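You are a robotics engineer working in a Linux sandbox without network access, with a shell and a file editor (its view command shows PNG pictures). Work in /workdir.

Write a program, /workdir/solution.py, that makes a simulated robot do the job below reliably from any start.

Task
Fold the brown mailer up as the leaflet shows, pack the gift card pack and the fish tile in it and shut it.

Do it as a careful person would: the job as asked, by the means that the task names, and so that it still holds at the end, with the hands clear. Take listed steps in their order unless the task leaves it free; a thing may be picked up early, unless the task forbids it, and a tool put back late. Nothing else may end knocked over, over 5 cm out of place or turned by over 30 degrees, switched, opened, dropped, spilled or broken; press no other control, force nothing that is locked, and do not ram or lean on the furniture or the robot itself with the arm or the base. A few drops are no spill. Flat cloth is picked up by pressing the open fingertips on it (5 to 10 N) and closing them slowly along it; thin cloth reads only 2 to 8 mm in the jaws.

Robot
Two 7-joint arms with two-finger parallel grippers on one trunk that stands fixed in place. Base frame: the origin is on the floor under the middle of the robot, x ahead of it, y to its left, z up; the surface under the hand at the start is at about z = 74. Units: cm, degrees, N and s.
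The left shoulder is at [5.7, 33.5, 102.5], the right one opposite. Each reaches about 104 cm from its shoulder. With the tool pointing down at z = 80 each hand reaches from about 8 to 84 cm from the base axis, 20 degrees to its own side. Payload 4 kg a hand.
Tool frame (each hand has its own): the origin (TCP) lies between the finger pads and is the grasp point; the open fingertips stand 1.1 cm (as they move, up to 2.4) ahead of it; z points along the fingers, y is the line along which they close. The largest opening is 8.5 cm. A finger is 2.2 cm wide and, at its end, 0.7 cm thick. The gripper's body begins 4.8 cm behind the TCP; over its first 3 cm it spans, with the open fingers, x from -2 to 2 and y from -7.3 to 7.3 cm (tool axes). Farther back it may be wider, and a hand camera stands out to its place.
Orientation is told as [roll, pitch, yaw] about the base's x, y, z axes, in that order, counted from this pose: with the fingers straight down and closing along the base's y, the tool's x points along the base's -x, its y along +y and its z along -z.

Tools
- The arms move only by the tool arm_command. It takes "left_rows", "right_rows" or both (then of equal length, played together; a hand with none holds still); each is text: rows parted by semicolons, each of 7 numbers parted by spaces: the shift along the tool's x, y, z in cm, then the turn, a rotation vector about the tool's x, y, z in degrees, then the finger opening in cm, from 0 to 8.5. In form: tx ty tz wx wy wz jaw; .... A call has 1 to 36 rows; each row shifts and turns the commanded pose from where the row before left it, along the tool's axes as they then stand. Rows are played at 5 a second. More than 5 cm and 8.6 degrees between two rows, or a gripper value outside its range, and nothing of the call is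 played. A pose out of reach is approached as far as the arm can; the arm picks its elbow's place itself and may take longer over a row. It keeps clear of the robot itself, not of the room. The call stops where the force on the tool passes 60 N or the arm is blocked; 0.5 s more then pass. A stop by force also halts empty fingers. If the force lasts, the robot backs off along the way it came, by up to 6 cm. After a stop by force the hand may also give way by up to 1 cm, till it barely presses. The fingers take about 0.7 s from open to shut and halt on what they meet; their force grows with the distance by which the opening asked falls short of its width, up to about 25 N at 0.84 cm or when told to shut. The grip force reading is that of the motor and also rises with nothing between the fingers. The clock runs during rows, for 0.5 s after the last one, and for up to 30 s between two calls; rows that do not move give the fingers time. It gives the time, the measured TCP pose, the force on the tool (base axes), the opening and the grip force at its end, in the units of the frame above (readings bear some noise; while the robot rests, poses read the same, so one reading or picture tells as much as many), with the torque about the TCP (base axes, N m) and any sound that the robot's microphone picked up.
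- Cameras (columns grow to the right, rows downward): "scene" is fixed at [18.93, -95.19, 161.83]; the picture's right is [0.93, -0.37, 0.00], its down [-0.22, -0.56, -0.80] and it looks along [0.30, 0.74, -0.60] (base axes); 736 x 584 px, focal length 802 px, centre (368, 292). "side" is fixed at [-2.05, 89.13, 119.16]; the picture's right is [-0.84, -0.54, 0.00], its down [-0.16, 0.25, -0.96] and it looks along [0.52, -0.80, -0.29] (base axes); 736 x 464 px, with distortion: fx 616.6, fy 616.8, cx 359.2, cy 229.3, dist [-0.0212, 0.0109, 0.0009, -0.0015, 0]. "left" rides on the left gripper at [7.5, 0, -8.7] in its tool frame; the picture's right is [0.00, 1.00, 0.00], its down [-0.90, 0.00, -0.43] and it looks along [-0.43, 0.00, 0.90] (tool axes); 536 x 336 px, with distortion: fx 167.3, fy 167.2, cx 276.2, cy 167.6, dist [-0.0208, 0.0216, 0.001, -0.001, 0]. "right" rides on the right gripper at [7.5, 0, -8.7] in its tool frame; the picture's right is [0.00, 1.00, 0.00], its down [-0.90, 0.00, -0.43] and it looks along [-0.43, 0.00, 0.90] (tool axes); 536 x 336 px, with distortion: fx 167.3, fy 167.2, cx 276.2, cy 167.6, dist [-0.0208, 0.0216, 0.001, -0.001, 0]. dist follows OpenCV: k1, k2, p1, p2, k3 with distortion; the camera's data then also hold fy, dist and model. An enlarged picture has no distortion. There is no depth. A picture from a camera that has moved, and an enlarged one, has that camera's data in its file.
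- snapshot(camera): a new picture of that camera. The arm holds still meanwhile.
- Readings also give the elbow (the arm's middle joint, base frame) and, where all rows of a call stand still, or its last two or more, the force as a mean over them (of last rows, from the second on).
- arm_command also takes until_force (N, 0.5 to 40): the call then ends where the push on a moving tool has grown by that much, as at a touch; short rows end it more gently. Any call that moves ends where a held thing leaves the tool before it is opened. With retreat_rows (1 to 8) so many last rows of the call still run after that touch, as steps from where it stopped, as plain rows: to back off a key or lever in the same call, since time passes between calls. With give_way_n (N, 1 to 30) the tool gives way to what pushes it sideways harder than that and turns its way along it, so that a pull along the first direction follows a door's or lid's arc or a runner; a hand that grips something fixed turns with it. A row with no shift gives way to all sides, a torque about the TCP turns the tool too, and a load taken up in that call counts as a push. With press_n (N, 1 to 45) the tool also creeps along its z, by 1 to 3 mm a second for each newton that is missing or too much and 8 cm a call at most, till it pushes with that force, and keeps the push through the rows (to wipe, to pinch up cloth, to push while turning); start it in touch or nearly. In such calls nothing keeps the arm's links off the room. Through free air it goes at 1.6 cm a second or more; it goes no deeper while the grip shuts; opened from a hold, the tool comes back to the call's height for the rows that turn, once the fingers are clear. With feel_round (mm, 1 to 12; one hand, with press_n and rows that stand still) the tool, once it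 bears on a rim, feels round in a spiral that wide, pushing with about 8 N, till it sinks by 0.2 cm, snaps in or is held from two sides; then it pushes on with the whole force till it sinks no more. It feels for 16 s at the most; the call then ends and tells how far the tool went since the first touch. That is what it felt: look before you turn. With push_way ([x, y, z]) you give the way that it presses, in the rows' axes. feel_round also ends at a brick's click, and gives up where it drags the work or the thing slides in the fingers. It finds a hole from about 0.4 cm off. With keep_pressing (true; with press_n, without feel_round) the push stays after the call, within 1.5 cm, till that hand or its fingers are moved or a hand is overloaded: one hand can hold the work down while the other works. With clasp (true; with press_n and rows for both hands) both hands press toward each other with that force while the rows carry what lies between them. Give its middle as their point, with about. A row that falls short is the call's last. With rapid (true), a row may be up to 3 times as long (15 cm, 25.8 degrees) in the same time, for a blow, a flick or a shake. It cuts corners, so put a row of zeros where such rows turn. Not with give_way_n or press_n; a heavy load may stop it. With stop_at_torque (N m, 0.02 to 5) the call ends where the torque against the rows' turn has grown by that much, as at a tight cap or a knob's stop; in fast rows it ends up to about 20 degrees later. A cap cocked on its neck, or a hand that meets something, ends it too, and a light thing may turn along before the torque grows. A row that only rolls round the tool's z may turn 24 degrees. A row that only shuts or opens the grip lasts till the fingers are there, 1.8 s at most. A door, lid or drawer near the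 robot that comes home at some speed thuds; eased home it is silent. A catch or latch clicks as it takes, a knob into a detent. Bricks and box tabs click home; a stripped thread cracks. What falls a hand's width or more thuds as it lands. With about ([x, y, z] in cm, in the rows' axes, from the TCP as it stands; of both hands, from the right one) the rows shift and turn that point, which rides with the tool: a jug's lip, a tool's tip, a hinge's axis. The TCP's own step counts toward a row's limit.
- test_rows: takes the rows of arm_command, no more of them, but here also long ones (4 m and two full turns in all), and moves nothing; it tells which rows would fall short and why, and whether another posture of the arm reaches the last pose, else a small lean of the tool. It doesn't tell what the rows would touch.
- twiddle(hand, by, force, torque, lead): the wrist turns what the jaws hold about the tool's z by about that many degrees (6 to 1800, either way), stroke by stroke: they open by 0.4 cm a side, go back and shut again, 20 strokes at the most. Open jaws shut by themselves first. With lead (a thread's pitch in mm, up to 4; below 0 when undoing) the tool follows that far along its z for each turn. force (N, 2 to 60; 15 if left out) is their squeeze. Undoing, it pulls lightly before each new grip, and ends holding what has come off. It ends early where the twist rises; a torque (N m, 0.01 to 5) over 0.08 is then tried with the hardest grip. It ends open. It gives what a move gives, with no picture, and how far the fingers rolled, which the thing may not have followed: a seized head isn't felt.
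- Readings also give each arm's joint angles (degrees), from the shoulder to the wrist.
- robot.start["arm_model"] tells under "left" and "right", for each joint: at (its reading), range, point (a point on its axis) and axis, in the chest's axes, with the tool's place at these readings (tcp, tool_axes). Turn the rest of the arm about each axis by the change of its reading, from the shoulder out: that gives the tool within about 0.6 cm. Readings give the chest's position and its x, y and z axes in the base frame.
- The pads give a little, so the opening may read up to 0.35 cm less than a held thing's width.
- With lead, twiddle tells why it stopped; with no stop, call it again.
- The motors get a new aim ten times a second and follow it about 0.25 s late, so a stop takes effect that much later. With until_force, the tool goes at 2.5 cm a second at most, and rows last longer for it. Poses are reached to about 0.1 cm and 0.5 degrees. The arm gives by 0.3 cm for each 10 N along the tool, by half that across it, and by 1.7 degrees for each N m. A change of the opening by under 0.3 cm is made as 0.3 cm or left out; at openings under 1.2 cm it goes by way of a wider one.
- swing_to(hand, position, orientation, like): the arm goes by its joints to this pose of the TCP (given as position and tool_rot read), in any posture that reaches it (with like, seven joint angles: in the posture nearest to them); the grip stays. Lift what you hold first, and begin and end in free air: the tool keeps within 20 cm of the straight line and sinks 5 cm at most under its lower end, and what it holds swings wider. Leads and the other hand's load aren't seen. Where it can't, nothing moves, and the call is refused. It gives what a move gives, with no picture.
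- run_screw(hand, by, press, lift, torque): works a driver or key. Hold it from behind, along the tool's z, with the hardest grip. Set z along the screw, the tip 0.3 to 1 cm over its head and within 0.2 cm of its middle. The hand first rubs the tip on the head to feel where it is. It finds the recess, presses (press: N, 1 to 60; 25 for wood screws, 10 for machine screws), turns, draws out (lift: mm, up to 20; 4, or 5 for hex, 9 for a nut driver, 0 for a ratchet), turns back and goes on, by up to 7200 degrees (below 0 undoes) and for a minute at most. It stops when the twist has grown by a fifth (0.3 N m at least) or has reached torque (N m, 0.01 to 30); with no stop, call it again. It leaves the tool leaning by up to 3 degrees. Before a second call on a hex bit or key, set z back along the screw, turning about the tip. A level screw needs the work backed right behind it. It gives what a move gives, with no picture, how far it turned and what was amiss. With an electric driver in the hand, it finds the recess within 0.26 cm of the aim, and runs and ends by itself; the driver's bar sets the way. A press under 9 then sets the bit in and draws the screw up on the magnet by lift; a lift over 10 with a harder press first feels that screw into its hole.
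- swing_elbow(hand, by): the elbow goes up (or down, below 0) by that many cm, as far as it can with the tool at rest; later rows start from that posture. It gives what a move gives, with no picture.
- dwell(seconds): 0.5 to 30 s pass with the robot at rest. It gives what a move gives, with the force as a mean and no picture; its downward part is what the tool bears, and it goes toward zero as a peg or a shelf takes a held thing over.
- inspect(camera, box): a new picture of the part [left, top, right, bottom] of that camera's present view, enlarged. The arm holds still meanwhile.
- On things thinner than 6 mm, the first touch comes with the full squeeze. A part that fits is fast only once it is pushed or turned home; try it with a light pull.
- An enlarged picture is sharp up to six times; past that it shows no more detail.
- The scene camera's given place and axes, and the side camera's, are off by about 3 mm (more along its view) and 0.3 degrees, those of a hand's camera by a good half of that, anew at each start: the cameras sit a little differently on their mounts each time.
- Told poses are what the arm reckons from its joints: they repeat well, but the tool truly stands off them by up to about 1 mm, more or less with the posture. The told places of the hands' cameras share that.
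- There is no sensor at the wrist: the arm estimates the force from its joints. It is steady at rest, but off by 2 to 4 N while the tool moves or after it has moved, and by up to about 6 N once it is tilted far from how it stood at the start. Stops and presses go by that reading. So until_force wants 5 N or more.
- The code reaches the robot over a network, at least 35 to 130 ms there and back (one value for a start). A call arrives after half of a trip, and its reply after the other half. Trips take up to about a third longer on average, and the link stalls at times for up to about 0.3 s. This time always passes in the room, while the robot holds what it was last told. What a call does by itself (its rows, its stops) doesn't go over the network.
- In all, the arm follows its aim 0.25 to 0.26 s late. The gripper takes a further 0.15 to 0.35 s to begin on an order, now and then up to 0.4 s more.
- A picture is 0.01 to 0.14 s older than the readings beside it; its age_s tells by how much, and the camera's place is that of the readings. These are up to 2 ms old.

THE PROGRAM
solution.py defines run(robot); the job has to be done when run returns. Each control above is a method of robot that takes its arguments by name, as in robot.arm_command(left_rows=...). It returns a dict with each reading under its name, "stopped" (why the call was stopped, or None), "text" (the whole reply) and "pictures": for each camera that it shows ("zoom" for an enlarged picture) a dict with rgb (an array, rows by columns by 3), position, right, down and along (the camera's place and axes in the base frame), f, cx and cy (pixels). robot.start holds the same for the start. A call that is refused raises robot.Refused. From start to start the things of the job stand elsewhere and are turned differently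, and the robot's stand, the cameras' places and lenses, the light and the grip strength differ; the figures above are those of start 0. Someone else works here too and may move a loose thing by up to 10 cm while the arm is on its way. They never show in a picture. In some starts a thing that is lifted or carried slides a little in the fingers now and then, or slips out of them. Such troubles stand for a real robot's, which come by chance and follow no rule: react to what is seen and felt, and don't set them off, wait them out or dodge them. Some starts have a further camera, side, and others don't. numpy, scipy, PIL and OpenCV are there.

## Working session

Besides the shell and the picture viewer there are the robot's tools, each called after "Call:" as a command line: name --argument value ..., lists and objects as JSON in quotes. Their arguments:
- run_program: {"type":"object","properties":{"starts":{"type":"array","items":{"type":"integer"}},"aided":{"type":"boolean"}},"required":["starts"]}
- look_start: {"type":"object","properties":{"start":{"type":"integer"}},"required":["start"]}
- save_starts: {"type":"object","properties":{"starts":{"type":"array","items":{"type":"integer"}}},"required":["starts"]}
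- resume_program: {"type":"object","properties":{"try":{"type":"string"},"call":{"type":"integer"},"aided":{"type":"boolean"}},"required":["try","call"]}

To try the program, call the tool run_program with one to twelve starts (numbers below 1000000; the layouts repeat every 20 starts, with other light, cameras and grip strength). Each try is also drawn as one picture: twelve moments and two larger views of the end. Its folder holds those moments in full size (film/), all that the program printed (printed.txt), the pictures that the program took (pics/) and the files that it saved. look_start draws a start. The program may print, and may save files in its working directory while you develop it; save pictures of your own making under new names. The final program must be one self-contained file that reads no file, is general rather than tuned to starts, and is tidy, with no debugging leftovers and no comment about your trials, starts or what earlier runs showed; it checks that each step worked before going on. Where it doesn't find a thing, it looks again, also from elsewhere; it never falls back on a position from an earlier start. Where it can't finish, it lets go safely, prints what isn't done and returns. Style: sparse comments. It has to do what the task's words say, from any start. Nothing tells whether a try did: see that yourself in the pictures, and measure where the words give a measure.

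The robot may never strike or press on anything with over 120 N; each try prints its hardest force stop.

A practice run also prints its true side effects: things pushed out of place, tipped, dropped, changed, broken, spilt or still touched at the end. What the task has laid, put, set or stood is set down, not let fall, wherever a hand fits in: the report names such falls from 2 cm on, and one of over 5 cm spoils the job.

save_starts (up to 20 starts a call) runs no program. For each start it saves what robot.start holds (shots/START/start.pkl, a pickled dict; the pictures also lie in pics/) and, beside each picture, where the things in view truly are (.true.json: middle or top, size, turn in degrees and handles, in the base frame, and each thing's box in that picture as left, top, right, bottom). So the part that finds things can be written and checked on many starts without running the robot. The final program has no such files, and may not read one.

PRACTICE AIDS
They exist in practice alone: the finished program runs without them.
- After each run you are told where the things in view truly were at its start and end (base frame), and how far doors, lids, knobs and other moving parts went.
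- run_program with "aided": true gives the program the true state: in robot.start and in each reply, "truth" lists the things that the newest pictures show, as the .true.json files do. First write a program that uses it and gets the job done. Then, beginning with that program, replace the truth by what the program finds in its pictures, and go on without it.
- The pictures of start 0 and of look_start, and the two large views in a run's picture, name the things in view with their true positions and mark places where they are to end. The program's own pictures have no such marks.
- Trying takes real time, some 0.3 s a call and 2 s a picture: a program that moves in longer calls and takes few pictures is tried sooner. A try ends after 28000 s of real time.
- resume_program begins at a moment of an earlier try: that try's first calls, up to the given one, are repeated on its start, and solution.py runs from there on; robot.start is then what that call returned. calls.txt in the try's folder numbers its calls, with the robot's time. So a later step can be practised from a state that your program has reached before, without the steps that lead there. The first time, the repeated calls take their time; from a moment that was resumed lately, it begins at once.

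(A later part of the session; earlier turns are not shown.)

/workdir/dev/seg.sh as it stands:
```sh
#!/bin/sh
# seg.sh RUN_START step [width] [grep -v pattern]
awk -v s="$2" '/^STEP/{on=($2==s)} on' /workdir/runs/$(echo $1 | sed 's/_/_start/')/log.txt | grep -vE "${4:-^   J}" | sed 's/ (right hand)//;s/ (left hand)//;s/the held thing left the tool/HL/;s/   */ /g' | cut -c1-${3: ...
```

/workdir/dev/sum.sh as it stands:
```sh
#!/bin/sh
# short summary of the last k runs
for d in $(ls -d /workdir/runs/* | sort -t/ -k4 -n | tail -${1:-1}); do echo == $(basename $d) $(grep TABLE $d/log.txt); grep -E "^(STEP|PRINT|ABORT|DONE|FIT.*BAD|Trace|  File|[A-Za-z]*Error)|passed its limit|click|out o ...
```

Call:
run_program --starts '[100,103,104,115,118]' --aided true

```text
start 100: the program ran to its end; ended at 801 s after 428 calls; force stops 0; side effects: none; picture: runs/072_start100/film.png
truly, at the start (base frame, cm): brown mailer middle [49.1, -5.5, 74.1], turned -32.0 degrees; gift card pack middle [70.9, -26.1, 74.8], turned 165.0 degrees; brown mailer inside top [49.4, -5.2, 74.3], turned -32.0 degrees; fish tile middle [73.5, 25.4, 74.8], turned 180.0 degrees; brown mailer right front ear middle [54.7, -19.7, 74.1], turned to -0.0 degrees (shut 90.0, open 0.0); brown mailer left lid wing middle [49.5, 15.9, 74.1], turned to 0.0 degrees (shut 90.0, open 0.0); brown mailer left back ear middle [43.6, 8.7, 74.1], turned to 0.0 degrees (shut 90.0, open 0.0); brown mailer front wall middle [44.3, -13.3, 74.1], turned to 0.0 degrees (shut 90.0, open 0.0); brown mailer left wall top middle [35.3, 3.1, 74.1], turned to 0.0 degrees (shut 90.0, open 0.0); brown mailer left outer wall middle [38.2, 1.3, 74.1], turned to 0.0 degrees (shut 90.0, open 0.0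); brown mailer left inner wall middle [32.5, 4.9, 74.1], turned to 0.0 degrees (shut 90.0, open 0.0); brown mailer right outer wall middle [60.1, -12.3, 74.1], turned to 0.0 degrees (shut 90.0, open 0.0); brown mailer lid middle [58.8, 10.0, 74.1], turned to -0.0 degrees (shut 90.0, open 0.0); brown mailer back wall middle [54.0, 2.3, 74.1], turned to -0.0 degrees (shut 90.0, open 0.0); brown mailer right wall top middle [63.0, -14.1, 74.1], turned to 0.0 degrees (shut 90.0, open 0.0); brown mailer right inner wall middle [65.8, -15.9, 74.1], turned to 0.0 degrees (shut 90.0, open 0.0)
truly, at the end (base frame, cm): brown mailer middle [39.0, -0.1, 74.1], turned -97.0 degrees; gift card pack middle [37.8, -3.6, 75.1], turned -97.0 degrees; brown mailer inside top [39.4, -0.1, 74.3], turned -97.0 degrees; fish tile middle [39.7, 3.9, 75.1], turned 82.0 degrees; brown mailer left wall top middle [40.1, 9.4, 80.3], turned to 86.9 degrees (shut 90.0, open 0.0); brown mailer right wall top middle [37.9, -9.6, 80.3], turned to 89.6 degrees (shut 90.0, open 0.0); brown mailer right back ear middle [41.2, -9.9, 77.0], turned to 89.6 degrees (shut 90.0, open 0.0); brown mailer left outer wall middle [40.1, 9.7, 77.2], turned to 89.6 degrees (shut 90.0, open 0.0); brown mailer left lid wing middle [40.0, 8.4, 77.8], turned to 93.5 degrees (shut 90.0, open 0.0); brown mailer right lid wing middle [38.0, -8.5, 77.8], turned to 96.0 degrees (shut 90.0, open 0.0); brown mailer right outer wall middle [37.9, -9.9, 77.2], turned to 89.5 degrees (shut 90.0, open 0.0); brown mailer left inner wall middle [40.1, 9.0, 77.3], turned to 92.4 degrees (shut 90.0, open 0.0); brown mailer left back ear middle [43.4, 9.0, 77.0], turned to 89.6 degrees (shut 90.0, open 0.0); brown mailer right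 inner wall middle [38.0, -9.2, 77.3], turned to 89.7 degrees (shut 90.0, open 0.0); brown mailer left front ear middle [36.7, 9.7, 77.1], turned to 89.5 degrees (shut 90.0, open 0.0); brown mailer right front ear middle [34.5, -9.2, 77.1], turned to 89.5 degrees (shut 90.0, open 0.0)
truly, parts that move: brown mailer right front ear turns from 90 (shut) to 0 (open) degrees: -0 at the start, -18.2 to 152.1 on the way, 89.5 at the end; brown mailer left lid wing turns from 90 (shut) to 0 (open) degrees: 0 at the start, 0 to 160 on the way, 93.5 at the end; brown mailer left back ear turns from 90 (shut) to 0 (open) degrees: 0 at the start, -27.9 to 141.6 on the way, 89.6 at the end; brown mailer front wall turns from 90 (shut) to 0 (open) degrees: 0 at the start, 0 to 144.5 on the way, 89.2 at the end; brown mailer left wall top turns from 90 (shut) to 0 (open) degrees: 0 at the start, -3.3 to 89.2 on the way, 86.9 at the end; brown mailer left outer wall turns from 90 (shut) to 0 (open) degrees: 0 at the start, -0.2 to 90.5 on the way, 89.6 at the end; brown mailer left inner wall turns from 90 (shut) to 0 (open) degrees: 0 at the start, 0 to 130.8 on the way, 92.4 at the end; brown mailer right outer wall turns from 90 (shut) to 0 (open) degrees: 0 at the start, -0.1 to 90.5 on the way, 89.5 at the end
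the left ears: a pose is out of reach
packing the gift card pack: the gift card pack is not in the fingers
packing the gift card pack: the gift card pack is not in the fingers

start 103: the program ran to its end; ended at 844 s after 430 calls; force stops 0; side effects: none; picture: runs/072_start103/film.png
truly, at the start (base frame, cm): brown mailer middle [52.7, 0.1, 74.1], turned 172.0 degrees; gift card pack middle [55.5, -40.8, 74.8], turned 65.0 degrees; brown mailer inside top [52.6, -0.3, 74.3], turned 172.0 degrees; fish tile middle [62.9, 19.8, 74.8], turned 98.0 degrees; brown mailer tuck flap middle [48.9, -26.5, 74.1], turned to -0.0 degrees (shut 90.0, open 0.0); brown mailer front wall middle [54.0, 9.2, 74.1], turned to 0.0 degrees (shut 90.0, open 0.0); brown mailer lid middle [50.1, -18.0, 74.1], turned to -0.0 degrees (shut 90.0, open 0.0); brown mailer left lid wing middle [60.9, -19.6, 74.1], turned to 0.0 degrees (shut 90.0, open 0.0); brown mailer right front ear middle [41.9, 10.8, 74.1], turned to -0.0 degrees (shut 90.0, open 0.0); brown mailer right lid wing middle [39.2, -16.5, 74.1], turned to 0.0 degrees (shut 90.0, open 0.0); brown mailer left front ear middle [66.1, 7.3, 74.1], turned to -0.0 degrees (shut 90.0, open 0.0); brown mailer back wall middle [51.4, -9.0, 74.1], turned to -0.0 degrees (shut 90.0, open 0.0); brown mailer right outer wall middle [39.9, 1.9, 74.1], turned to 0.0 degrees (shut 90.0, open 0.0); brown mailer left back ear middle [63.5, -10.6, 74.1], turned to 0.0 degrees (shut 90.0, open 0.0); brown mailer right wall top middle [36.6, 2.4, 74.1], turned to 0.0 degrees (shut 90.0, open 0.0); brown mailer right inner wall middle [33.3, 2.9, 74.1], turned to 0.0 degrees (shut 90.0, open 0.0)
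truly, at the end (base frame, cm): brown mailer middle [41.1, 0.3, 74.1], turned -95.0 degrees; gift card pack middle [40.3, -4.0, 75.1], turned 85.0 degrees; brown mailer inside top [41.5, 0.2, 74.3], turned -95.0 degrees; fish tile middle [41.4, 3.8, 75.1], turned 84.0 degrees; brown mailer left wall top middle [41.9, 9.7, 80.3], turned to 84.9 degrees (shut 90.0, open 0.0); brown mailer right wall top middle [40.2, -9.2, 80.3], turned to 83.5 degrees (shut 90.0, open 0.0); brown mailer left lid wing middle [41.9, 8.8, 77.8], turned to 93.5 degrees (shut 90.0, open 0.0); brown mailer left outer wall middle [42.0, 10.1, 77.2], turned to 89.6 degrees (shut 90.0, open 0.0); brown mailer right back ear middle [43.6, -9.5, 77.0], turned to 89.6 degrees (shut 90.0, open 0.0); brown mailer left inner wall middle [41.9, 9.4, 77.3], turned to 94.4 degrees (shut 90.0, open 0.0); brown mailer right lid wing middle [40.3, -8.3, 77.8], turned to 93.0 degrees (shut 90.0, open 0.0); brown mailer right outer wall middle [40.2, -9.6, 77.2], turned to 89.6 degrees (shut 90.0, open 0.0); brown mailer left back ear middle [45.3, 9.4, 77.0], turned to 89.6 degrees (shut 90.0, open 0.0); brown mailer right inner wall middle [40.3, -8.8, 77.3], turned to 95.8 degrees (shut 90.0, open 0.0); brown mailer left front ear middle [38.5, 10.0, 77.1], turned to 89.5 degrees (shut 90.0, open 0.0); brown mailer right front ear middle [36.8, -8.9, 77.1], turned to 89.5 degrees (shut 90.0, open 0.0)
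truly, parts that move: brown mailer tuck flap turns from 90 (shut) to 0 (open) degrees: -0 at the start, -0 to 115.1 on the way, 88.6 at the end; brown mailer front wall turns from 90 (shut) to 0 (open) degrees: 0 at the start, 0 to 144.5 on the way, 89.2 at the end; brown mailer lid turns from 90 (shut) to 0 (open) degrees: -0 at the start, -48.1 to 91 on the way, 91 at the end; brown mailer left lid wing turns from 90 (shut) to 0 (open) degrees: 0 at the start, 0 to 160.1 on the way, 93.5 at the end; brown mailer right front ear turns from 90 (shut) to 0 (open) degrees: -0 at the start, -18.4 to 147.2 on the way, 89.5 at the end; brown mailer right lid wing turns from 90 (shut) to 0 (open) degrees: 0 at the start, 0 to 159 on the way, 93 at the end; brown mailer left front ear turns from 90 (shut) to 0 (open) degrees: -0 at the start, -18.4 to 152.7 on the way, 89.5 at the end; brown mailer back wall turns from 90 (shut) to 0 (open) degrees: -0 at the start, -0.1 to 147 on the way, 91.2 at the end

start 104: the program ran to its end; ended at 826 s after 387 calls; force stops 0; side effects: none; picture: runs/072_start104/film.png
truly, at the start (base frame, cm): brown mailer middle [44.4, -2.8, 74.1], turned -97.0 degrees; gift card pack middle [49.1, -37.1, 74.8], turned -31.0 degrees; brown mailer inside top [44.8, -2.9, 74.3], turned -97.0 degrees; fish tile middle [60.7, 35.2, 74.8], turned -131.0 degrees; brown mailer left inner wall middle [46.7, 16.7, 74.1], turned to 0.0 degrees (shut 90.0, open 0.0); brown mailer left wall top middle [46.3, 13.3, 74.1], turned to 0.0 degrees (shut 90.0, open 0.0); brown mailer left back ear middle [54.9, 8.3, 74.1], turned to 0.0 degrees (shut 90.0, open 0.0); brown mailer left outer wall middle [45.9, 10.0, 74.1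], turned to 0.0 degrees (shut 90.0, open 0.0); brown mailer left lid wing middle [63.9, 5.9, 74.1], turned to 0.0 degrees (shut 90.0, open 0.0); brown mailer right outer wall middle [42.9, -15.6, 74.1], turned to 0.0 degrees (shut 90.0, open 0.0); brown mailer right wall top middle [42.5, -19.0, 74.1], turned to 0.0 degrees (shut 90.0, open 0.0); brown mailer left front ear middle [36.8, 10.4, 74.1], turned to -0.0 degrees (shut 90.0, open 0.0); brown mailer right inner wall middle [42.2, -22.3, 74.1], turned to 0.0 degrees (shut 90.0, open 0.0); brown mailer right back ear middle [52.0, -16.0, 74.1], turned to 0.0 degrees (shut 90.0, open 0.0); brown mailer right front ear middle [34.0, -13.9, 74.1], turned to -0.0 degrees (shut 90.0, open 0.0); brown mailer back wall middle [53.6, -3.9, 74.1], turned to -0.0 degrees (shut 90.0, open 0.0)
truly, at the end (base frame, cm): brown mailer middle [39.0, 0.2, 74.1], turned -95.0 degrees; gift card pack middle [38.9, -3.4, 75.1], turned 85.0 degrees; brown mailer inside top [39.4, 0.1, 74.3], turned -95.0 degrees; fish tile middle [39.1, 4.2, 75.1], turned 85.0 degrees; brown mailer right wall top middle [38.2, -9.3, 80.3], turned to 86.0 degrees (shut 90.0, open 0.0); brown mailer left wall top middle [39.8, 9.7, 80.3], turned to 86.5 degrees (shut 90.0, open 0.0); brown mailer right back ear middle [41.5, -9.6, 77.0], turned to 89.6 degrees (shut 90.0, open 0.0); brown mailer right lid wing middle [38.2, -8.3, 77.8], turned to 96.0 degrees (shut 90.0, open 0.0); brown mailer right outer wall middle [38.1, -9.6, 77.2], turned to 89.6 degrees (shut 90.0, open 0.0); brown mailer right inner wall middle [38.2, -8.9, 77.3], turned to 93.3 degrees (shut 90.0, open 0.0); brown mailer left outer wall middle [39.8, 10.0, 77.2], turned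 to 89.6 degrees (shut 90.0, open 0.0); brown mailer left lid wing middle [39.7, 8.7, 77.8], turned to 93.2 degrees (shut 90.0, open 0.0); brown mailer left inner wall middle [39.7, 9.3, 77.3], turned to 92.8 degrees (shut 90.0, open 0.0); brown mailer left back ear middle [43.1, 9.4, 77.0], turned to 89.6 degrees (shut 90.0, open 0.0); brown mailer left front ear middle [36.3, 9.9, 77.1], turned to 89.5 degrees (shut 90.0, open 0.0); brown mailer right front ear middle [34.7, -9.0, 77.1], turned to 89.5 degrees (shut 90.0, open 0.0)
truly, parts that move: brown mailer left inner wall turns from 90 (shut) to 0 (open) degrees: 0 at the start, 0 to 133.2 on the way, 92.8 at the end; brown mailer left wall top turns from 90 (shut) to 0 (open) degrees: 0 at the start, -3.2 to 89.3 on the way, 86.5 at the end; brown mailer left back ear turns from 90 (shut) to 0 (open) degrees: 0 at the start, -30.9 to 141.8 on the way, 89.6 at the end; brown mailer left outer wall turns from 90 (shut) to 0 (open) degrees: 0 at the start, -0.1 to 90.5 on the way, 89.6 at the end; brown mailer left lid wing turns from 90 (shut) to 0 (open) degrees: 0 at the start, 0 to 160.2 on the way, 93.2 at the end; brown mailer right outer wall turns from 90 (shut) to 0 (open) degrees: 0 at the start, -0.1 to 90.5 on the way, 89.6 at the end; brown mailer right wall top turns from 90 (shut) to 0 (open) degrees: 0 at the start, -3.1 to 87.9 on the way, 86 at the end; brown mailer left front ear turns from 90 (shut) to 0 (open) degrees: -0 at the start, -19 to 150.8 on the way, 89.5 at the end

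start 115: the program ran to its end; ended at 779 s after 381 calls; force stops 0; side effects: none; picture: runs/072_start115/film.png
truly, at the start (base frame, cm): brown mailer middle [32.7, 4.7, 74.1], turned -118.0 degrees; gift card pack middle [61.1, -25.3, 74.8], turned -162.0 degrees; brown mailer inside top [33.1, 4.5, 74.3], turned -118.0 degrees; fish tile middle [53.5, 29.4, 74.8], turned -87.0 degrees; brown mailer left inner wall middle [42.0, 22.0, 74.1], turned to 0.0 degrees (shut 90.0, open 0.0); brown mailer right lid wing middle [43.8, -13.6, 74.1], turned to 0.0 degrees (shut 90.0, open 0.0); brown mailer left wall top middle [40.4, 19.1, 74.1], turned to 0.0 degrees (shut 90.0, open 0.0); brown mailer left outer wall middle [38.8, 16.1, 74.1], turned to 0.0 degrees (shut 90.0, open 0.0); brown mailer left back ear middle [46.5, 11.2, 74.1], turned to 0.0 degrees (shut 90.0, open 0.0); brown mailer left front ear middle [30.5, 19.8, 74.1], turned to -0.0 degrees (shut 90.0, open 0.0); brown mailer tuck flap middle [56.5, -8.0, 74.1], turned to -0.0 degrees (shut 90.0, open 0.0); brown mailer right back ear middle [35.0, -10.4, 74.1], turned to 0.0 degrees (shut 90.0, open 0.0); brown mailer lid middle [48.8, -3.9, 74.1], turned to -0.0 degrees (shut 90.0, open 0.0); brown mailer left lid wing middle [54.1, 5.7, 74.1], turned to 0.0 degrees (shut 90.0, open 0.0); brown mailer right inner wall middle [23.5, -12.6, 74.1], turned to 0.0 degrees (shut 90.0, open 0.0); brown mailer front wall middle [24.6, 9.0, 74.1], turned to 0.0 degrees (shut 90.0, open 0.0)
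truly, at the end (base frame, cm): brown mailer middle [40.2, 0.0, 74.1], turned -95.0 degrees; gift card pack middle [39.4, -3.8, 75.1], turned -93.0 degrees; brown mailer inside top [40.6, 0.0, 74.3], turned -95.0 degrees; fish tile middle [40.2, 3.8, 75.1], turned -95.0 degrees; brown mailer left wall top middle [40.9, 9.5, 80.3], turned to 87.6 degrees (shut 90.0, open 0.0); brown mailer right wall top middle [39.4, -9.4, 80.3], turned to 89.8 degrees (shut 90.0, open 0.0); brown mailer right back ear middle [42.7, -9.7, 77.0], turned to 89.6 degrees (shut 90.0, open 0.0); brown mailer left lid wing middle [40.8, 8.5, 77.8], turned to 94.7 degrees (shut 90.0, open 0.0); brown mailer left outer wall middle [40.9, 9.9, 77.2], turned to 89.6 degrees (shut 90.0, open 0.0); brown mailer right lid wing middle [39.5, -8.4, 77.8], turned to 94.5 degrees (shut 90.0, open 0.0); brown mailer right outer wall middle [39.4, -9.8, 77.2], turned to 89.5 degrees (shut 90.0, open 0.0); brown mailer left inner wall middle [40.9, 9.2, 77.3], turned to 91.8 degrees (shut 90.0, open 0.0); brown mailer left back ear middle [44.3, 9.3, 77.0], turned to 89.6 degrees (shut 90.0, open 0.0); brown mailer right inner wall middle [39.4, -9.1, 77.3], turned to 89.6 degrees (shut 90.0, open 0.0); brown mailer left front ear middle [37.5, 9.8, 77.1], turned to 89.5 degrees (shut 90.0, open 0.0); brown mailer right front ear middle [36.0, -9.2, 77.1], turned to 89.5 degrees (shut 90.0, open 0.0)
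truly, parts that move: brown mailer left inner wall turns from 90 (shut) to 0 (open) degrees: 0 at the start, 0 to 133.9 on the way, 91.8 at the end; brown mailer right lid wing turns from 90 (shut) to 0 (open) degrees: 0 at the start, 0 to 161.8 on the way, 94.5 at the end; brown mailer left wall top turns from 90 (shut) to 0 (open) degrees: 0 at the start, -3.3 to 90.2 on the way, 87.6 at the end; brown mailer left outer wall turns from 90 (shut) to 0 (open) degrees: 0 at the start, -0.1 to 90.5 on the way, 89.6 at the end; brown mailer left back ear turns from 90 (shut) to 0 (open) degrees: 0 at the start, -45.8 to 144.1 on the way, 89.6 at the end; brown mailer left front ear turns from 90 (shut) to 0 (open) degrees: -0 at the start, -19.1 to 152.6 on the way, 89.5 at the end; brown mailer tuck flap turns from 90 (shut) to 0 (open) degrees: -0 at the start, -0 to 119.4 on the way, 89.1 at the end; brown mailer right back ear turns from 90 (shut) to 0 (open) degrees: 0 at the start, -45.8 to 143.9 on the way, 89.6 at the end
the tuck flap: a pose is out of reach

start 118: the program ran to its end; ended at 768 s after 383 calls; force stops 0; side effects: none; picture: runs/072_start118/film.png
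truly, at the start (base frame, cm): brown mailer middle [56.5, -11.7, 74.1], turned 2.0 degrees; gift card pack middle [60.4, -35.2, 74.8], turned -9.0 degrees; brown mailer inside top [56.5, -11.3, 74.3], turned 2.0 degrees; fish tile middle [69.3, 25.2, 74.8], turned -136.0 degrees; brown mailer lid middle [55.9, 6.5, 74.1], turned to -0.0 degrees (shut 90.0, open 0.0); brown mailer tuck flap middle [55.6, 15.2, 74.1], turned to -0.0 degrees (shut 90.0, open 0.0); brown mailer left lid wing middle [44.9, 6.2, 74.1], turned to 0.0 degrees (shut 90.0, open 0.0); brown mailer back wall middle [56.2, -2.5, 74.1], turned to -0.0 degrees (shut 90.0, open 0.0); brown mailer left front ear middle [44.5, -21.2, 74.1], turned to -0.0 degrees (shut 90.0, open 0.0); brown mailer right lid wing middle [66.8, 7.0, 74.1], turned to 0.0 degrees (shut 90.0, open 0.0); brown mailer left back ear middle [43.9, -3.1, 74.1], turned to 0.0 degrees (shut 90.0, open 0.0); brown mailer front wall middle [56.8, -20.9, 74.1], turned to 0.0 degrees (shut 90.0, open 0.0); brown mailer right back ear middle [68.4, -2.3, 74.1], turned to 0.0 degrees (shut 90.0, open 0.0); brown mailer left outer wall middle [43.6, -12.2, 74.1], turned to 0.0 degrees (shut 90.0, open 0.0); brown mailer left wall top middle [40.2, -12.3, 74.1], turned to 0.0 degrees (shut 90.0, open 0.0); brown mailer left inner wall middle [36.9, -12.4, 74.1], turned to 0.0 degrees (shut 90.0, open 0.0)
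truly, at the end (base frame, cm): brown mailer middle [39.7, -0.7, 74.1], turned -93.0 degrees; gift card pack middle [39.5, -4.5, 75.1], turned 88.0 degrees; brown mailer inside top [40.1, -0.7, 74.3], turned -93.0 degrees; fish tile middle [40.1, 3.0, 75.1], turned 87.0 degrees; brown mailer left wall top middle [40.1, 8.9, 80.3], turned to 86.7 degrees (shut 90.0, open 0.0); brown mailer right wall top middle [39.2, -10.2, 80.3], turned to 89.5 degrees (shut 90.0, open 0.0); brown mailer left outer wall middle [40.1, 9.2, 77.2], turned to 89.6 degrees (shut 90.0, open 0.0); brown mailer left lid wing middle [40.1, 7.8, 77.8], turned to 96.1 degrees (shut 90.0, open 0.0); brown mailer left back ear middle [43.5, 8.7, 77.0], turned to 89.6 degrees (shut 90.0, open 0.0); brown mailer left inner wall middle [40.1, 8.5, 77.3], turned to 92.6 degrees (shut 90.0, open 0.0); brown mailer right back ear middle [42.6, -10.3, 77.0], turned to 89.6 degrees (shut 90.0, open 0.0); brown mailer right outer wall middle [39.2, -10.5, 77.2], turned to 89.5 degrees (shut 90.0, open 0.0); brown mailer right lid wing middle [39.3, -9.1, 77.8], turned to 94.8 degrees (shut 90.0, open 0.0); brown mailer right inner wall middle [39.2, -9.8, 77.3], turned to 89.9 degrees (shut 90.0, open 0.0); brown mailer left front ear middle [36.7, 9.0, 77.1], turned to 89.5 degrees (shut 90.0, open 0.0); brown mailer right front ear middle [35.8, -10.0, 77.1], turned to 89.5 degrees (shut 90.0, open 0.0)
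truly, parts that move: brown mailer lid turns from 90 (shut) to 0 (open) degrees: -0 at the start, -48.2 to 91 on the way, 91 at the end; brown mailer tuck flap turns from 90 (shut) to 0 (open) degrees: -0 at the start, -0 to 120.5 on the way, 88.6 at the end; brown mailer left lid wing turns from 90 (shut) to 0 (open) degrees: 0 at the start, 0 to 164.3 on the way, 96.1 at the end; brown mailer back wall turns from 90 (shut) to 0 (open) degrees: -0 at the start, -0.1 to 147.3 on the way, 91.2 at the end; brown mailer left front ear turns from 90 (shut) to 0 (open) degrees: -0 at the start, -19.4 to 152.6 on the way, 89.5 at the end; brown mailer right lid wing turns from 90 (shut) to 0 (open) degrees: 0 at the start, 0 to 162.3 on the way, 94.8 at the end; brown mailer left back ear turns from 90 (shut) to 0 (open) degrees: 0 at the start, -28.9 to 145 on the way, 89.6 at the end; brown mailer front wall turns from 90 (shut) to 0 (open) degrees: 0 at the start, 0 to 144.9 on the way, 89.2 at the end
the back wall: a pose is out of reach
```

```bash
cd /workdir; sh dev/sum.sh 5
```

```text
== 072_start100 TABLE z 73.97 edge 26.0 foot 77.5
S 0@9 1@22 2@46 3@82
#107 fold_ears:1013 l(45.0 19.8 78.24)F(-0 -0 1) r(36.7 -5.0 76.54)F(1 -0 0)o0.31  ['left hand out of reach, approached as far as the arm can: row 1 (
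PRINT the left ears: a pose is out of reach
S 4@121 5@138 c182:-0N 6@194 c242:18N 7@253 8@267 9@281 10@293
PRINT packing the gift card pack: the gift card pack is not in the fingers
PRINT packing the gift card pack: the gift card pack is not in the fingers
S 11@372 12@393 13@409
DONE t=801
== 072_start103 TABLE z 73.97 edge 25.5 foot 77.5
S 0@9 1@45 2@69 3@105 4@133 5@150 c244 6@253 c301:23N 7@312 8@326 9@340 10@352 11@373 12@394 13@411
DONE t=844
== 072_start104 TABLE z 73.96 edge 26.0 foot 76.5
S 0@9 1@35 2@59 3@94 4@139 5@156 c198:0N 6@212 c259:17N 7@270 8@284 9@298 10@310 11@331 12@352 13@368
DONE t=826
== 072_start115 TABLE z 74.01 edge 20.5 foot 72.0
S 0@12 1@38 2@62 3@97 4@125 5@142 c186:4N 6@198 c234:4N 7@248 8@262 9@276
#289 fold_tuck:1144 l(42.7 28.1 101.92)F(0 0 0) r(44.4 -0.7 87.97)F(1 3 4)o4.00  ["right hand out of reach, approached as far as the arm can: row 27 (
PRINT the tuck flap: a pose is out of reach
S 10@303 11@324 12@345 13@362
DONE t=779
== 072_start118 TABLE z 73.97 edge 30.5 foot 82.5
S 0@9 1@37 2@62
#93 fold_back:971 r(49.6 -8.0 77.15)F(-1 0 2)  ['right hand out of reach, approached as far as the arm can: row 2 (row 2: joint 6 at its end (1 is at 
PRINT the back wall: a pose is out of reach
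FIT@104 mailer BAD m 0.14 (37.3 -6.7 -109.8) err 2.81 -1.21 0.2 back=104/82 lid=-40/-21 tuck=18/23
S 3@110 4@138 5@155 c200:-1N 6@212 c247:23N 7@266 8@280 9@294 10@306 11@327 12@348 13@364
DONE t=768
```

```bash
cd /workdir; for r in 100 115 118; do grep -B4 -A2 "out of reach, app" runs/072_start$r/log.txt | grep -v withdraw | head -7 | sed 's/hand out of reach, approached as far as the arm can//; s/(1 is at the shoulder)//' | cut -c1-210; echo; done;  sh dev/seg.sh 072_100 10 150 "withdraw|hover|look_inside|^   J" | head -44
```

```text
   J left [27, 41, 19, 127, -104, 43, 170]
#105 fold_ears:1010    | 42.9 -0.4 -90.6
#106 fold_ears:1011 l(45.0 19.9 78.24)F(-0 -0 2)   | 42.9 -0.3 -90.3 beL=82
   J left [40, 80, 90, 132, -95, 117, 176]
#107 fold_ears:1013 l(45.0 19.8 78.24)F(-0 -0 1) r(36.7 -5.0 76.54)F(1 -0 0)o0.31  ['left : row 1 (row 1: joint 6, 7 at its end ; short by 1.9 cm and 0.0 degrees)'] | 42.9 -0.3 -90.3
   J left [40, 80, 90, 132, -95, 117, 176]
   J right [5, 39, -33, 124, 16, 11, 45]

#284 fold_tuck:1151 r(52.1 -0.4 92.54)F(-0 -0 2)o0.28   | 41.6 0.1 -92.0 lid=-28 tuck=68
#285 fold_tuck:1153 r(39.2 -16.2 101.89)F(-2 1 -1)   | 41.6 0.1 -92.5 tuck=66
#286 hover:617 l(45.6 19.9 101.90)F(2 0 1) r(45.7 -20.2 101.96)F(-1 2 1)   | 41.6 0.1 -92.5
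FIT@288 mailer ok m 0.05 (41.8 -0.1 -92.1) err 0.18 -0.19 0.4 tuck=130/66 lid=-27/-28
#289 fold_tuck:1144 l(42.7 28.1 101.92)F(0 0 0) r(44.4 -0.7 87.97)F(1 3 4)o4.00  ["right : row 27 (row 27: the arm would meet the robot's body; short by 1.5 cm and 7.0 degrees)"] | 41.6 0.1 -93.0
   joints [-47.2, 27.3, -80.4, 95.7, 27.3, 79.9, 143.2] [80.6, 80.7, 2.2, 113.1, 94.1, 105.5, -104.5]
PRINT the tuck flap: a pose is out of reach

#89 fold_back:967 r(41.8 -6.7 77.12)F(8 -6 22)   | 39.2 -6.1 -99.7 back=142 lid=-40 beL=-14 beR=-14
#90 fold_back:967 r(41.6 -6.7 76.96)F(8 -6 24)   | 39.2 -6.1 -99.7 back=145 lid=-45 beL=-22 beR=-22
#91 fold_back:968    | 39.2 -6.1 -99.7 back=147 lid=-48 beL=-29 beR=-29
#92 fold_back:969 r(46.3 -7.4 78.58)F(-2 -1 2)   | 39.2 -6.1 -99.7 back=92 lid=-24 beL=-13 beR=-13
#93 fold_back:971 r(49.6 -8.0 77.15)F(-1 0 2)  ['right : row 2 (row 2: joint 6 at its end ; short by 0.4 cm and 1.0 degrees)'] | 39.2 -6.1 -99.7 back=81
   joints [81.0, 44.6, 31.1, 123.3, 33.8, -10.7, 94.2] [6.5, 89.5, -51.1, 22.5, 16.0, 117.4, 55.9]
PRINT the back wall: a pose is out of reach

STEP 10 packing the gift card pack call 293 t=599
#294 take_up:758 r(71.6 -26.2 79.88)F(-0 1 -2)o7.41 | 40.9 0.0 -92.0
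FIT@295 gift c ok m 0.00 (70.9 -26.6 -15.3) err -0.03 -0.49 -0.3 
#296 take_up:764 r(71.1 -26.7 76.65)F(0 2 -1)o7.41 | 40.9 0.0 -92.0
#297 take_up:765 r(71.0 -26.6 74.46)F(1 2 -1)o7.41 | 40.9 0.0 -92.0
FIT@298 gift c ok m 0.01 (70.9 -26.9 -14.1) err -0.03 -0.77 0.9 
#299 take_up:767 r(71.0 -26.7 74.48)F(1 2 -2)o5.81 | 40.9 0.0 -92.0
#300 take_up:768 r(71.1 -26.7 74.68)F(2 3 -1)o5.47 | 40.9 0.0 -92.0
#301 take_up:769 r(71.1 -26.7 75.78)F(0 2 -3)o5.47 | 40.9 0.0 -92.0 gift(71.2, -26.2, 75.9)/165
#302 pack:821 r(55.8 -26.4 75.93)F(-0 -1 -1)o4.59 STOP 10: HL | 40.9 0.0 -91.8 gift(56.2, -26.0, 74.8)/-147
PRINT packing the gift card pack: the gift card pack is not in the fingers
FIT@313 mailer ok m 0.02 (41.2 0.2 -91.9) err 0.29 0.16 -0.1 
FIT@322 gift c ok m 1.00 0.01 (56.7 -25.9 29.7) err 0.53 0.13 -3.3 
#323 take_up:758 r(56.7 -25.8 79.90)F(-1 0 -0)o7.48 | 40.9 0.0 -92.0
FIT@324 gift c ok m 0.00 (56.5 -26.2 32.8) err 0.28 -0.25 -0.2 
#325 take_up:764 r(56.4 -26.2 76.76)F(1 1 2)o7.48 | 40.9 0.0 -92.0
#326 take_up:765 r(56.5 -26.3 74.57)F(-0 0 0)o7.48 | 40.9 0.0 -92.0
FIT@327 gift c ok m 0.00 (56.6 -26.5 33.0) err 0.43 -0.47 0.0 
#328 take_up:767 r(56.5 -26.2 74.64)F(0 -0 -1)o5.75 | 40.9 0.0 -92.0
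#329 take_up:768 r(56.4 -26.2 74.81)F(-1 -1 0)o5.51 | 40.9 0.0 -92.0
#330 take_up:769 r(56.4 -26.2 75.85)F(-1 0 -2)o5.51 | 40.9 0.0 -92.0 gift(56.2, -25.9, 75.8)/-147
#331 pack:821 r(39.5 -20.8 75.83)F(3 -2 0)o4.59 STOP 11: HL | 40.9 0.0 -92.0 gift(41.8, -21.8, 74.8)/-101
PRINT packing the gift card pack: the gift card pack is not in the fingers
FIT@342 mailer ok m 0.02 (41.2 0.2 -91.7) err 0.29 0.16 0.1 
FIT@351 gift c ok m 1.00 0.02 (42.3 -21.7 79.0) err 0.47 0.08 0.0 
#352 take_up:758 r(42.4 -21.8 79.95)F(0 0 -1)o7.34 | 40.9 0.0 -92.0
FIT@353 gift c ok m 0.00 (42.3 -21.8 79.0) err 0.52 -0.04 0.0 
#354 take_up:764 r(42.4 -21.9 76.74)F(1 0 -0)o7.34 | 40.9 0.0 -92.0
#355 take_up:765 r(42.3 -21.8 74.62)F(0 0 -1)o7.34 | 40.9 0.0 -92.0
FIT@356 gift c ok m 0.00 (42.3 -21.8 79.0) err 0.47 -0.04 0.0 
#357 take_up:767 r(42.3 -21.9 74.62)F(1 1 -1)o5.75 | 40.9 0.0 -92.0
#358 take_up:768 r(42.3 -21.9 74.78)F(0 1 -1)o5.51 | 40.9 0.0 -92.0
#359 take_up:769 r(42.3 -21.9 75.85)F(2 1 -2)o5.51 | 40.9 0.0 -92.0 gift(41.8, -21.8, 76.0)/-101
#360 pack:821 r(39.6 -20.8 75.88)F(2 2 -2)o5.51 | 40.9 0.0 -92.0 gift(39.1, -20.8, 76.0)/-91
FIT@361 gift c ok m 0.01 (39.9 -20.8 88.3) err 0.83 0.01 -0.7 
CONF@362 m 0.01 err 0.29 0.16 0.3
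#363 pack:829 r(40.7 -2.2 81.60)F(1 2 1)o5.51 | 40.9 0.0 -92.0 gift(40.2, -2.2, 81.8)/-91T10
#364 pack:830 r(40.7 -3.6 75.66)F(3 1 -0)o5.51 | 40.9 0.0 -92.0 gift(40.2, -3.5, 75.8)/-91T10
#365 pack:835 r(40.7 -3.6 75.49)F(2 2 -0)o6.26 | 40.9 0.0 -91.8 gift(40.2, -3.6, 75.1)/-92
#366 pack:836 r(36.5 -19.7 93.92)F(2 1 -1) | 40.9 0.0 -92.0
FIT@369 mailer ok m 0.01 (41.2 0.2 -92.0) err 0.29 0.21 -0.3 
```

```bash
cd /workdir; cat src/a_base.py
```

```text
"""Fold the mailer as its leaflet shows, pack the gift card pack and the fish tile in it and shut it.

Lengths are in cm, angles in degrees. The mailer has its own axes: u to its right, v toward the lid,
z up from the table. A waypoint is (fingertip place, tool axes, jaw opening); None keeps a value.
"""
import re
from itertools import chain

import cv2
import numpy as np
from scipy.spatial.transform import Rotation

X, Y, Z = np.eye(3)
HANDS = ('left', 'right')
SIDE = {'left': -1, 'right': 1}
POSTURE = [-15, 20, -50, 80, 17, 85, 143]
BULGES = np.array([(10, 0, -11), (0, 7.3, -8), (0, -7.3, -8), (-9, 0, -17)])
SHOULDER = {'left': np.array([5.7, 33.5, 102.5]), 'right': np.array([5.7, -33.5, 102.5])}


class Trouble(Exception):
    """A move didn't go as planned; the step may be tried again."""


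class Unfinished(Exception):
    """The job can't go on."""


def vec(*v):
    return np.array(v, float)


def unit(v):
    return v / np.linalg.norm(v)


def cs(angle):
    return np.cos(np.radians(angle)), np.sin(np.radians(angle))


def wrap(angle, period=360):
    return (angle + period / 2) % period - period / 2


def turned(rotvec):
    return Rotation.from_rotvec(rotvec, degrees=True).as_matrix()


def rpy(roll, pitch, yaw):
    return Rotation.from_euler('xyz', [roll, pitch, yaw], degrees=True).as_matrix() @ np.diag([-1.0, 1.0, -1.0])


def axes(z, y):
    z = unit(z)
    y = unit(y - z * (y @ z))
    return np.column_stack([np.cross(y, z), y, z])


DOWN = rpy(0, 0, 0)


def ahead(jaw):
    """How far the fingertips stand ahead of the TCP."""
    return np.sqrt(5.75 ** 2 - (jaw / 2 - 0.55) ** 2) - 3.3


def pad(point, rot, jaw, toward):
    """Waypoint that puts the inner edge of the fingertip on the side `toward` at the point."""
    return point - np.sign(rot[:, 1] @ toward) * jaw / 2 * rot[:, 1], rot, jaw


def girth(rot, way):
    """How far the shut fingertips stand out from their middle along a direction."""
    return abs(rot[:, 0] @ way) + 0.6 * abs(rot[:, 1] @ way)


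def touch(point, rot, way):
    """Waypoint at which the shut fingertips, going along `way`, meet the point."""
    return point - way * girth(rot, way), rot, 0


def wrist_range(hand, tip, rot=DOWN):
    return np.linalg.norm(tip - 33.4 * rot[:, 2] - SHOULDER[hand])


def within_reach(hand, tip, rot):
    """The place, drawn toward the shoulder as far as the arm's length asks."""
    way = tip - 33.4 * rot[:, 2] - SHOULDER[hand]
    return tip - unit(way) * max(0, np.linalg.norm(way) - 71)


def hands(side):
    """The hand on that side of the mailer, and the other one."""
    return ('right', 'left') if side > 0 else ('left', 'right')


class Frame:
    def __init__(self, x, y, yaw, z):
        self.x, self.y, self.yaw = x, y, yaw
        self.origin = vec(x, y, z)
        c, s = cs(yaw)
        self.rot = np.array([[c, -s, 0], [s, c, 0], [0, 0, 1]])
        self.U, self.V = self.rot[:, 0], self.rot[:, 1]

    def __call__(self, u, v, z):
        return self.origin + self.rot @ vec(u, v, z)

    def local(self, point):
        return (point - self.origin) @ self.rot

    def lean(self, to_u, to_v, closing):
        """Tool axes of a hand that points down, its wrist leaning by these angles toward u and v."""
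        return axes(-(Z + self.U * np.tan(np.radians(to_u)) + self.V * np.tan(np.radians(to_v))), closing)

    def toward(self, other, share):
        return Frame(self.x + (other.x - self.x) * share, self.y + (other.y - self.y) * share,
                     self.yaw + wrap(other.yaw - self.yaw) * share, self.origin[2])

    def near(self, other, shift, turn):
        return np.hypot(self.x - other.x, self.y - other.y) <= shift and abs(wrap(self.yaw - other.yaw)) <= turn


class Arms:
    """Turns waypoints into rows and keeps track of the commanded poses."""

    def __init__(self, robot):
        self.robot = robot
        self.reply = robot.start
        self.aim = {}
        self.holding = None
        self.heard = ''
        for hand in HANDS:
            jaw = self.opening(hand)
            self.aim[hand] = (*self.pose(hand), jaw if jaw > 0.4 else 0)

    def pose(self, hand):
        return np.array(self.reply[hand + '_position']), rpy(*self.reply[hand + '_tool_rot'])

    def opening(self, hand):
        return float(np.clip(self.reply[hand + '_opening'], 0, 8.5))

    def tip(self, hand):
        place, rot = self.pose(hand)
        return place + rot[:, 2] * ahead(self.opening(hand))

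    def aimed_tip(self, hand):
        place, rot, jaw = self.aim[hand]
        return place + rot[:, 2] * ahead(jaw)

    def lift_force(self, hand):
        return self.reply[hand + '_wrist_force'][2]

    def sync(self, *which):
        for hand in which or HANDS:
            self.aim[hand] = (*self.pose(hand), self.aim[hand][2])

    def take(self, reply):
        self.reply = reply
        self.heard += ' '.join(re.findall(r'heard: (.*)', reply['text']))

    def wait(self, seconds):
        self.take(self.robot.dwell(seconds=seconds))

    def is_twisted(self, hand):
        """Whether the arm's posture, with the hand pointing down, leaves no room for the turns to come."""
        joints = self.reply[hand + '_joint angles']
        return joints[2] > 20 or abs(joints[4]) > 90 or min(joints[1], *joints[5:]) < 0

    def untwist(self, hand, position):
        self.take(self.robot.swing_to(hand=hand, position=list(position), orientation=[0, 0, 0], like=POSTURE))
        self.sync(hand)

    def trace(self, ways, step, turn):
        """Poses row by row; the hands pass their n-th waypoints together."""
        now = {hand: (self.aimed_tip(hand), *self.aim[hand][1:]) for hand in ways}
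        poses = {hand: [] for hand in ways}
        for i in range(max(map(len, ways.values()))):
            legs, count = {}, 1
            for hand, way in ways.items():
                goal = [old if new is None else new for old, new in zip(now[hand], way[min(i, len(way) - 1)])]
                spin = Rotation.from_matrix(now[hand][1].T @ goal[1]).as_rotvec(degrees=True)
                shift = goal[0] - now[hand][0]
                legs[hand] = (now[hand], shift, spin, goal[2])
                count = max(count, int(np.ceil(max(np.linalg.norm(shift) / step, np.linalg.norm(spin) / turn) - 1e-6)))
                now[hand] = goal
            for hand, ((tip, rot, jaw), shift, spin, last_jaw) in legs.items():
                for share in np.arange(1, count + 1) / count:
                    r, j = rot @ turned(spin * share), jaw + (last_jaw - jaw) * share
                    poses[hand].append((tip + shift * share - r[:, 2] * ahead(j), r, j))
        return poses

    def rows(self, hand, poses):
        place, rot, jaw = self.aim[hand]
        rows = []
        for p, r, jaw in poses:
            shift, spin = rot.T @ (p - place), Rotation.from_matrix(rot.T @ r).as_rotvec(degrees=True)
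            shift *= min(1, 4.9 / (np.linalg.norm(shift) + 1e-9))
            spin *= min(1, 8.5 / (np.linalg.norm(spin) + 1e-9))
            rows.append(' '.join('%.4f' % n for n in (*shift, *spin, abs(jaw))))
            place, rot = place + rot @ shift, rot @ turned(spin)
        return ';'.join(rows), (place, rot, jaw)

    def go(self, ways, step=2.0, turn=8.0, may_stop=False, **options):
        """Moves along waypoints, given by hand. Returns why it stopped early, or None."""
        ways = {hand: [way] if isinstance(way, tuple) else way for hand, way in ways.items()}
        if self.holding and self.holding[0] in ways:
            self.holding = None
        poses = self.trace(ways, step, turn)
        done, restarts = 0, 0
        while done < len(next(iter(poses.values()))):
            call = {hand: self.rows(hand, poses[hand][done:done + 36]) for hand in ways}
            self.take(self.robot.arm_command(**{hand + '_rows': call[hand][0] for hand in ways}, **options))
            self.aim.update({hand: call[hand][1] for hand in ways})
            stopped, text = self.reply['stopped'], self.reply['text']
            if 'out of reach' in text:
                self.sync()
                raise Trouble('a pose is out of reach')
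            if not stopped:
                done += 36
                continue
            # A stop slackens both arms, so a hand that holds the work down has to press again.
            self.sync()
            if self.holding:
                self.keep_down(*self.holding)
            if may_stop:
                return stopped
            row = re.search(r'row (\d+)', stopped)
            if 'held thing left' not in stopped or not row or restarts > 3:
                raise Trouble(stopped)
            restarts += 1
            done += int(row[1]) - 1
        return None

    def attempt(self, ways):
        try:
            return not self.go(ways, step=3, may_stop=True)
        except Trouble:
            return False

    def jaws(self, hand, opening):
        self.go({hand: (None, None, opening)})

    def bear(self, hand, force, idle):
        """Adjusts the downward push of a hand in touch; `idle` is its force reading in free air."""
        for _ in range(5):
            lack = force - (self.lift_force(hand) - idle)
            if abs(lack) < 4:
                break
            goal = self.aimed_tip(hand) - Z * np.clip(lack / 25, -0.6, 0.8)
            self.go({hand: (goal, None, None)}, step=0.4, may_stop=True)

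    def hold_down(self, hand, point, rot, force):
        self.go({hand: [(point + Z * 8, rot, 0), (point + Z * 1.8, rot, 0)]}, step=3)
        idle = self.lift_force(hand)
        self.go({hand: (point - Z * 0.4, rot, 0)}, step=0.5)
        self.keep_down(hand, force, idle)

    def keep_down(self, hand, force, idle):
        self.holding = None
        self.bear(hand, force, idle)
        self.holding = (hand, force, idle)

    def ease(self, force):
        self.keep_down(self.holding[0], force, self.holding[2])

    def pinch(self, hand):
        self.jaws(hand, 0)
        if self.opening(hand) < 0.12:
            raise Trouble('the fingers missed the card')
```

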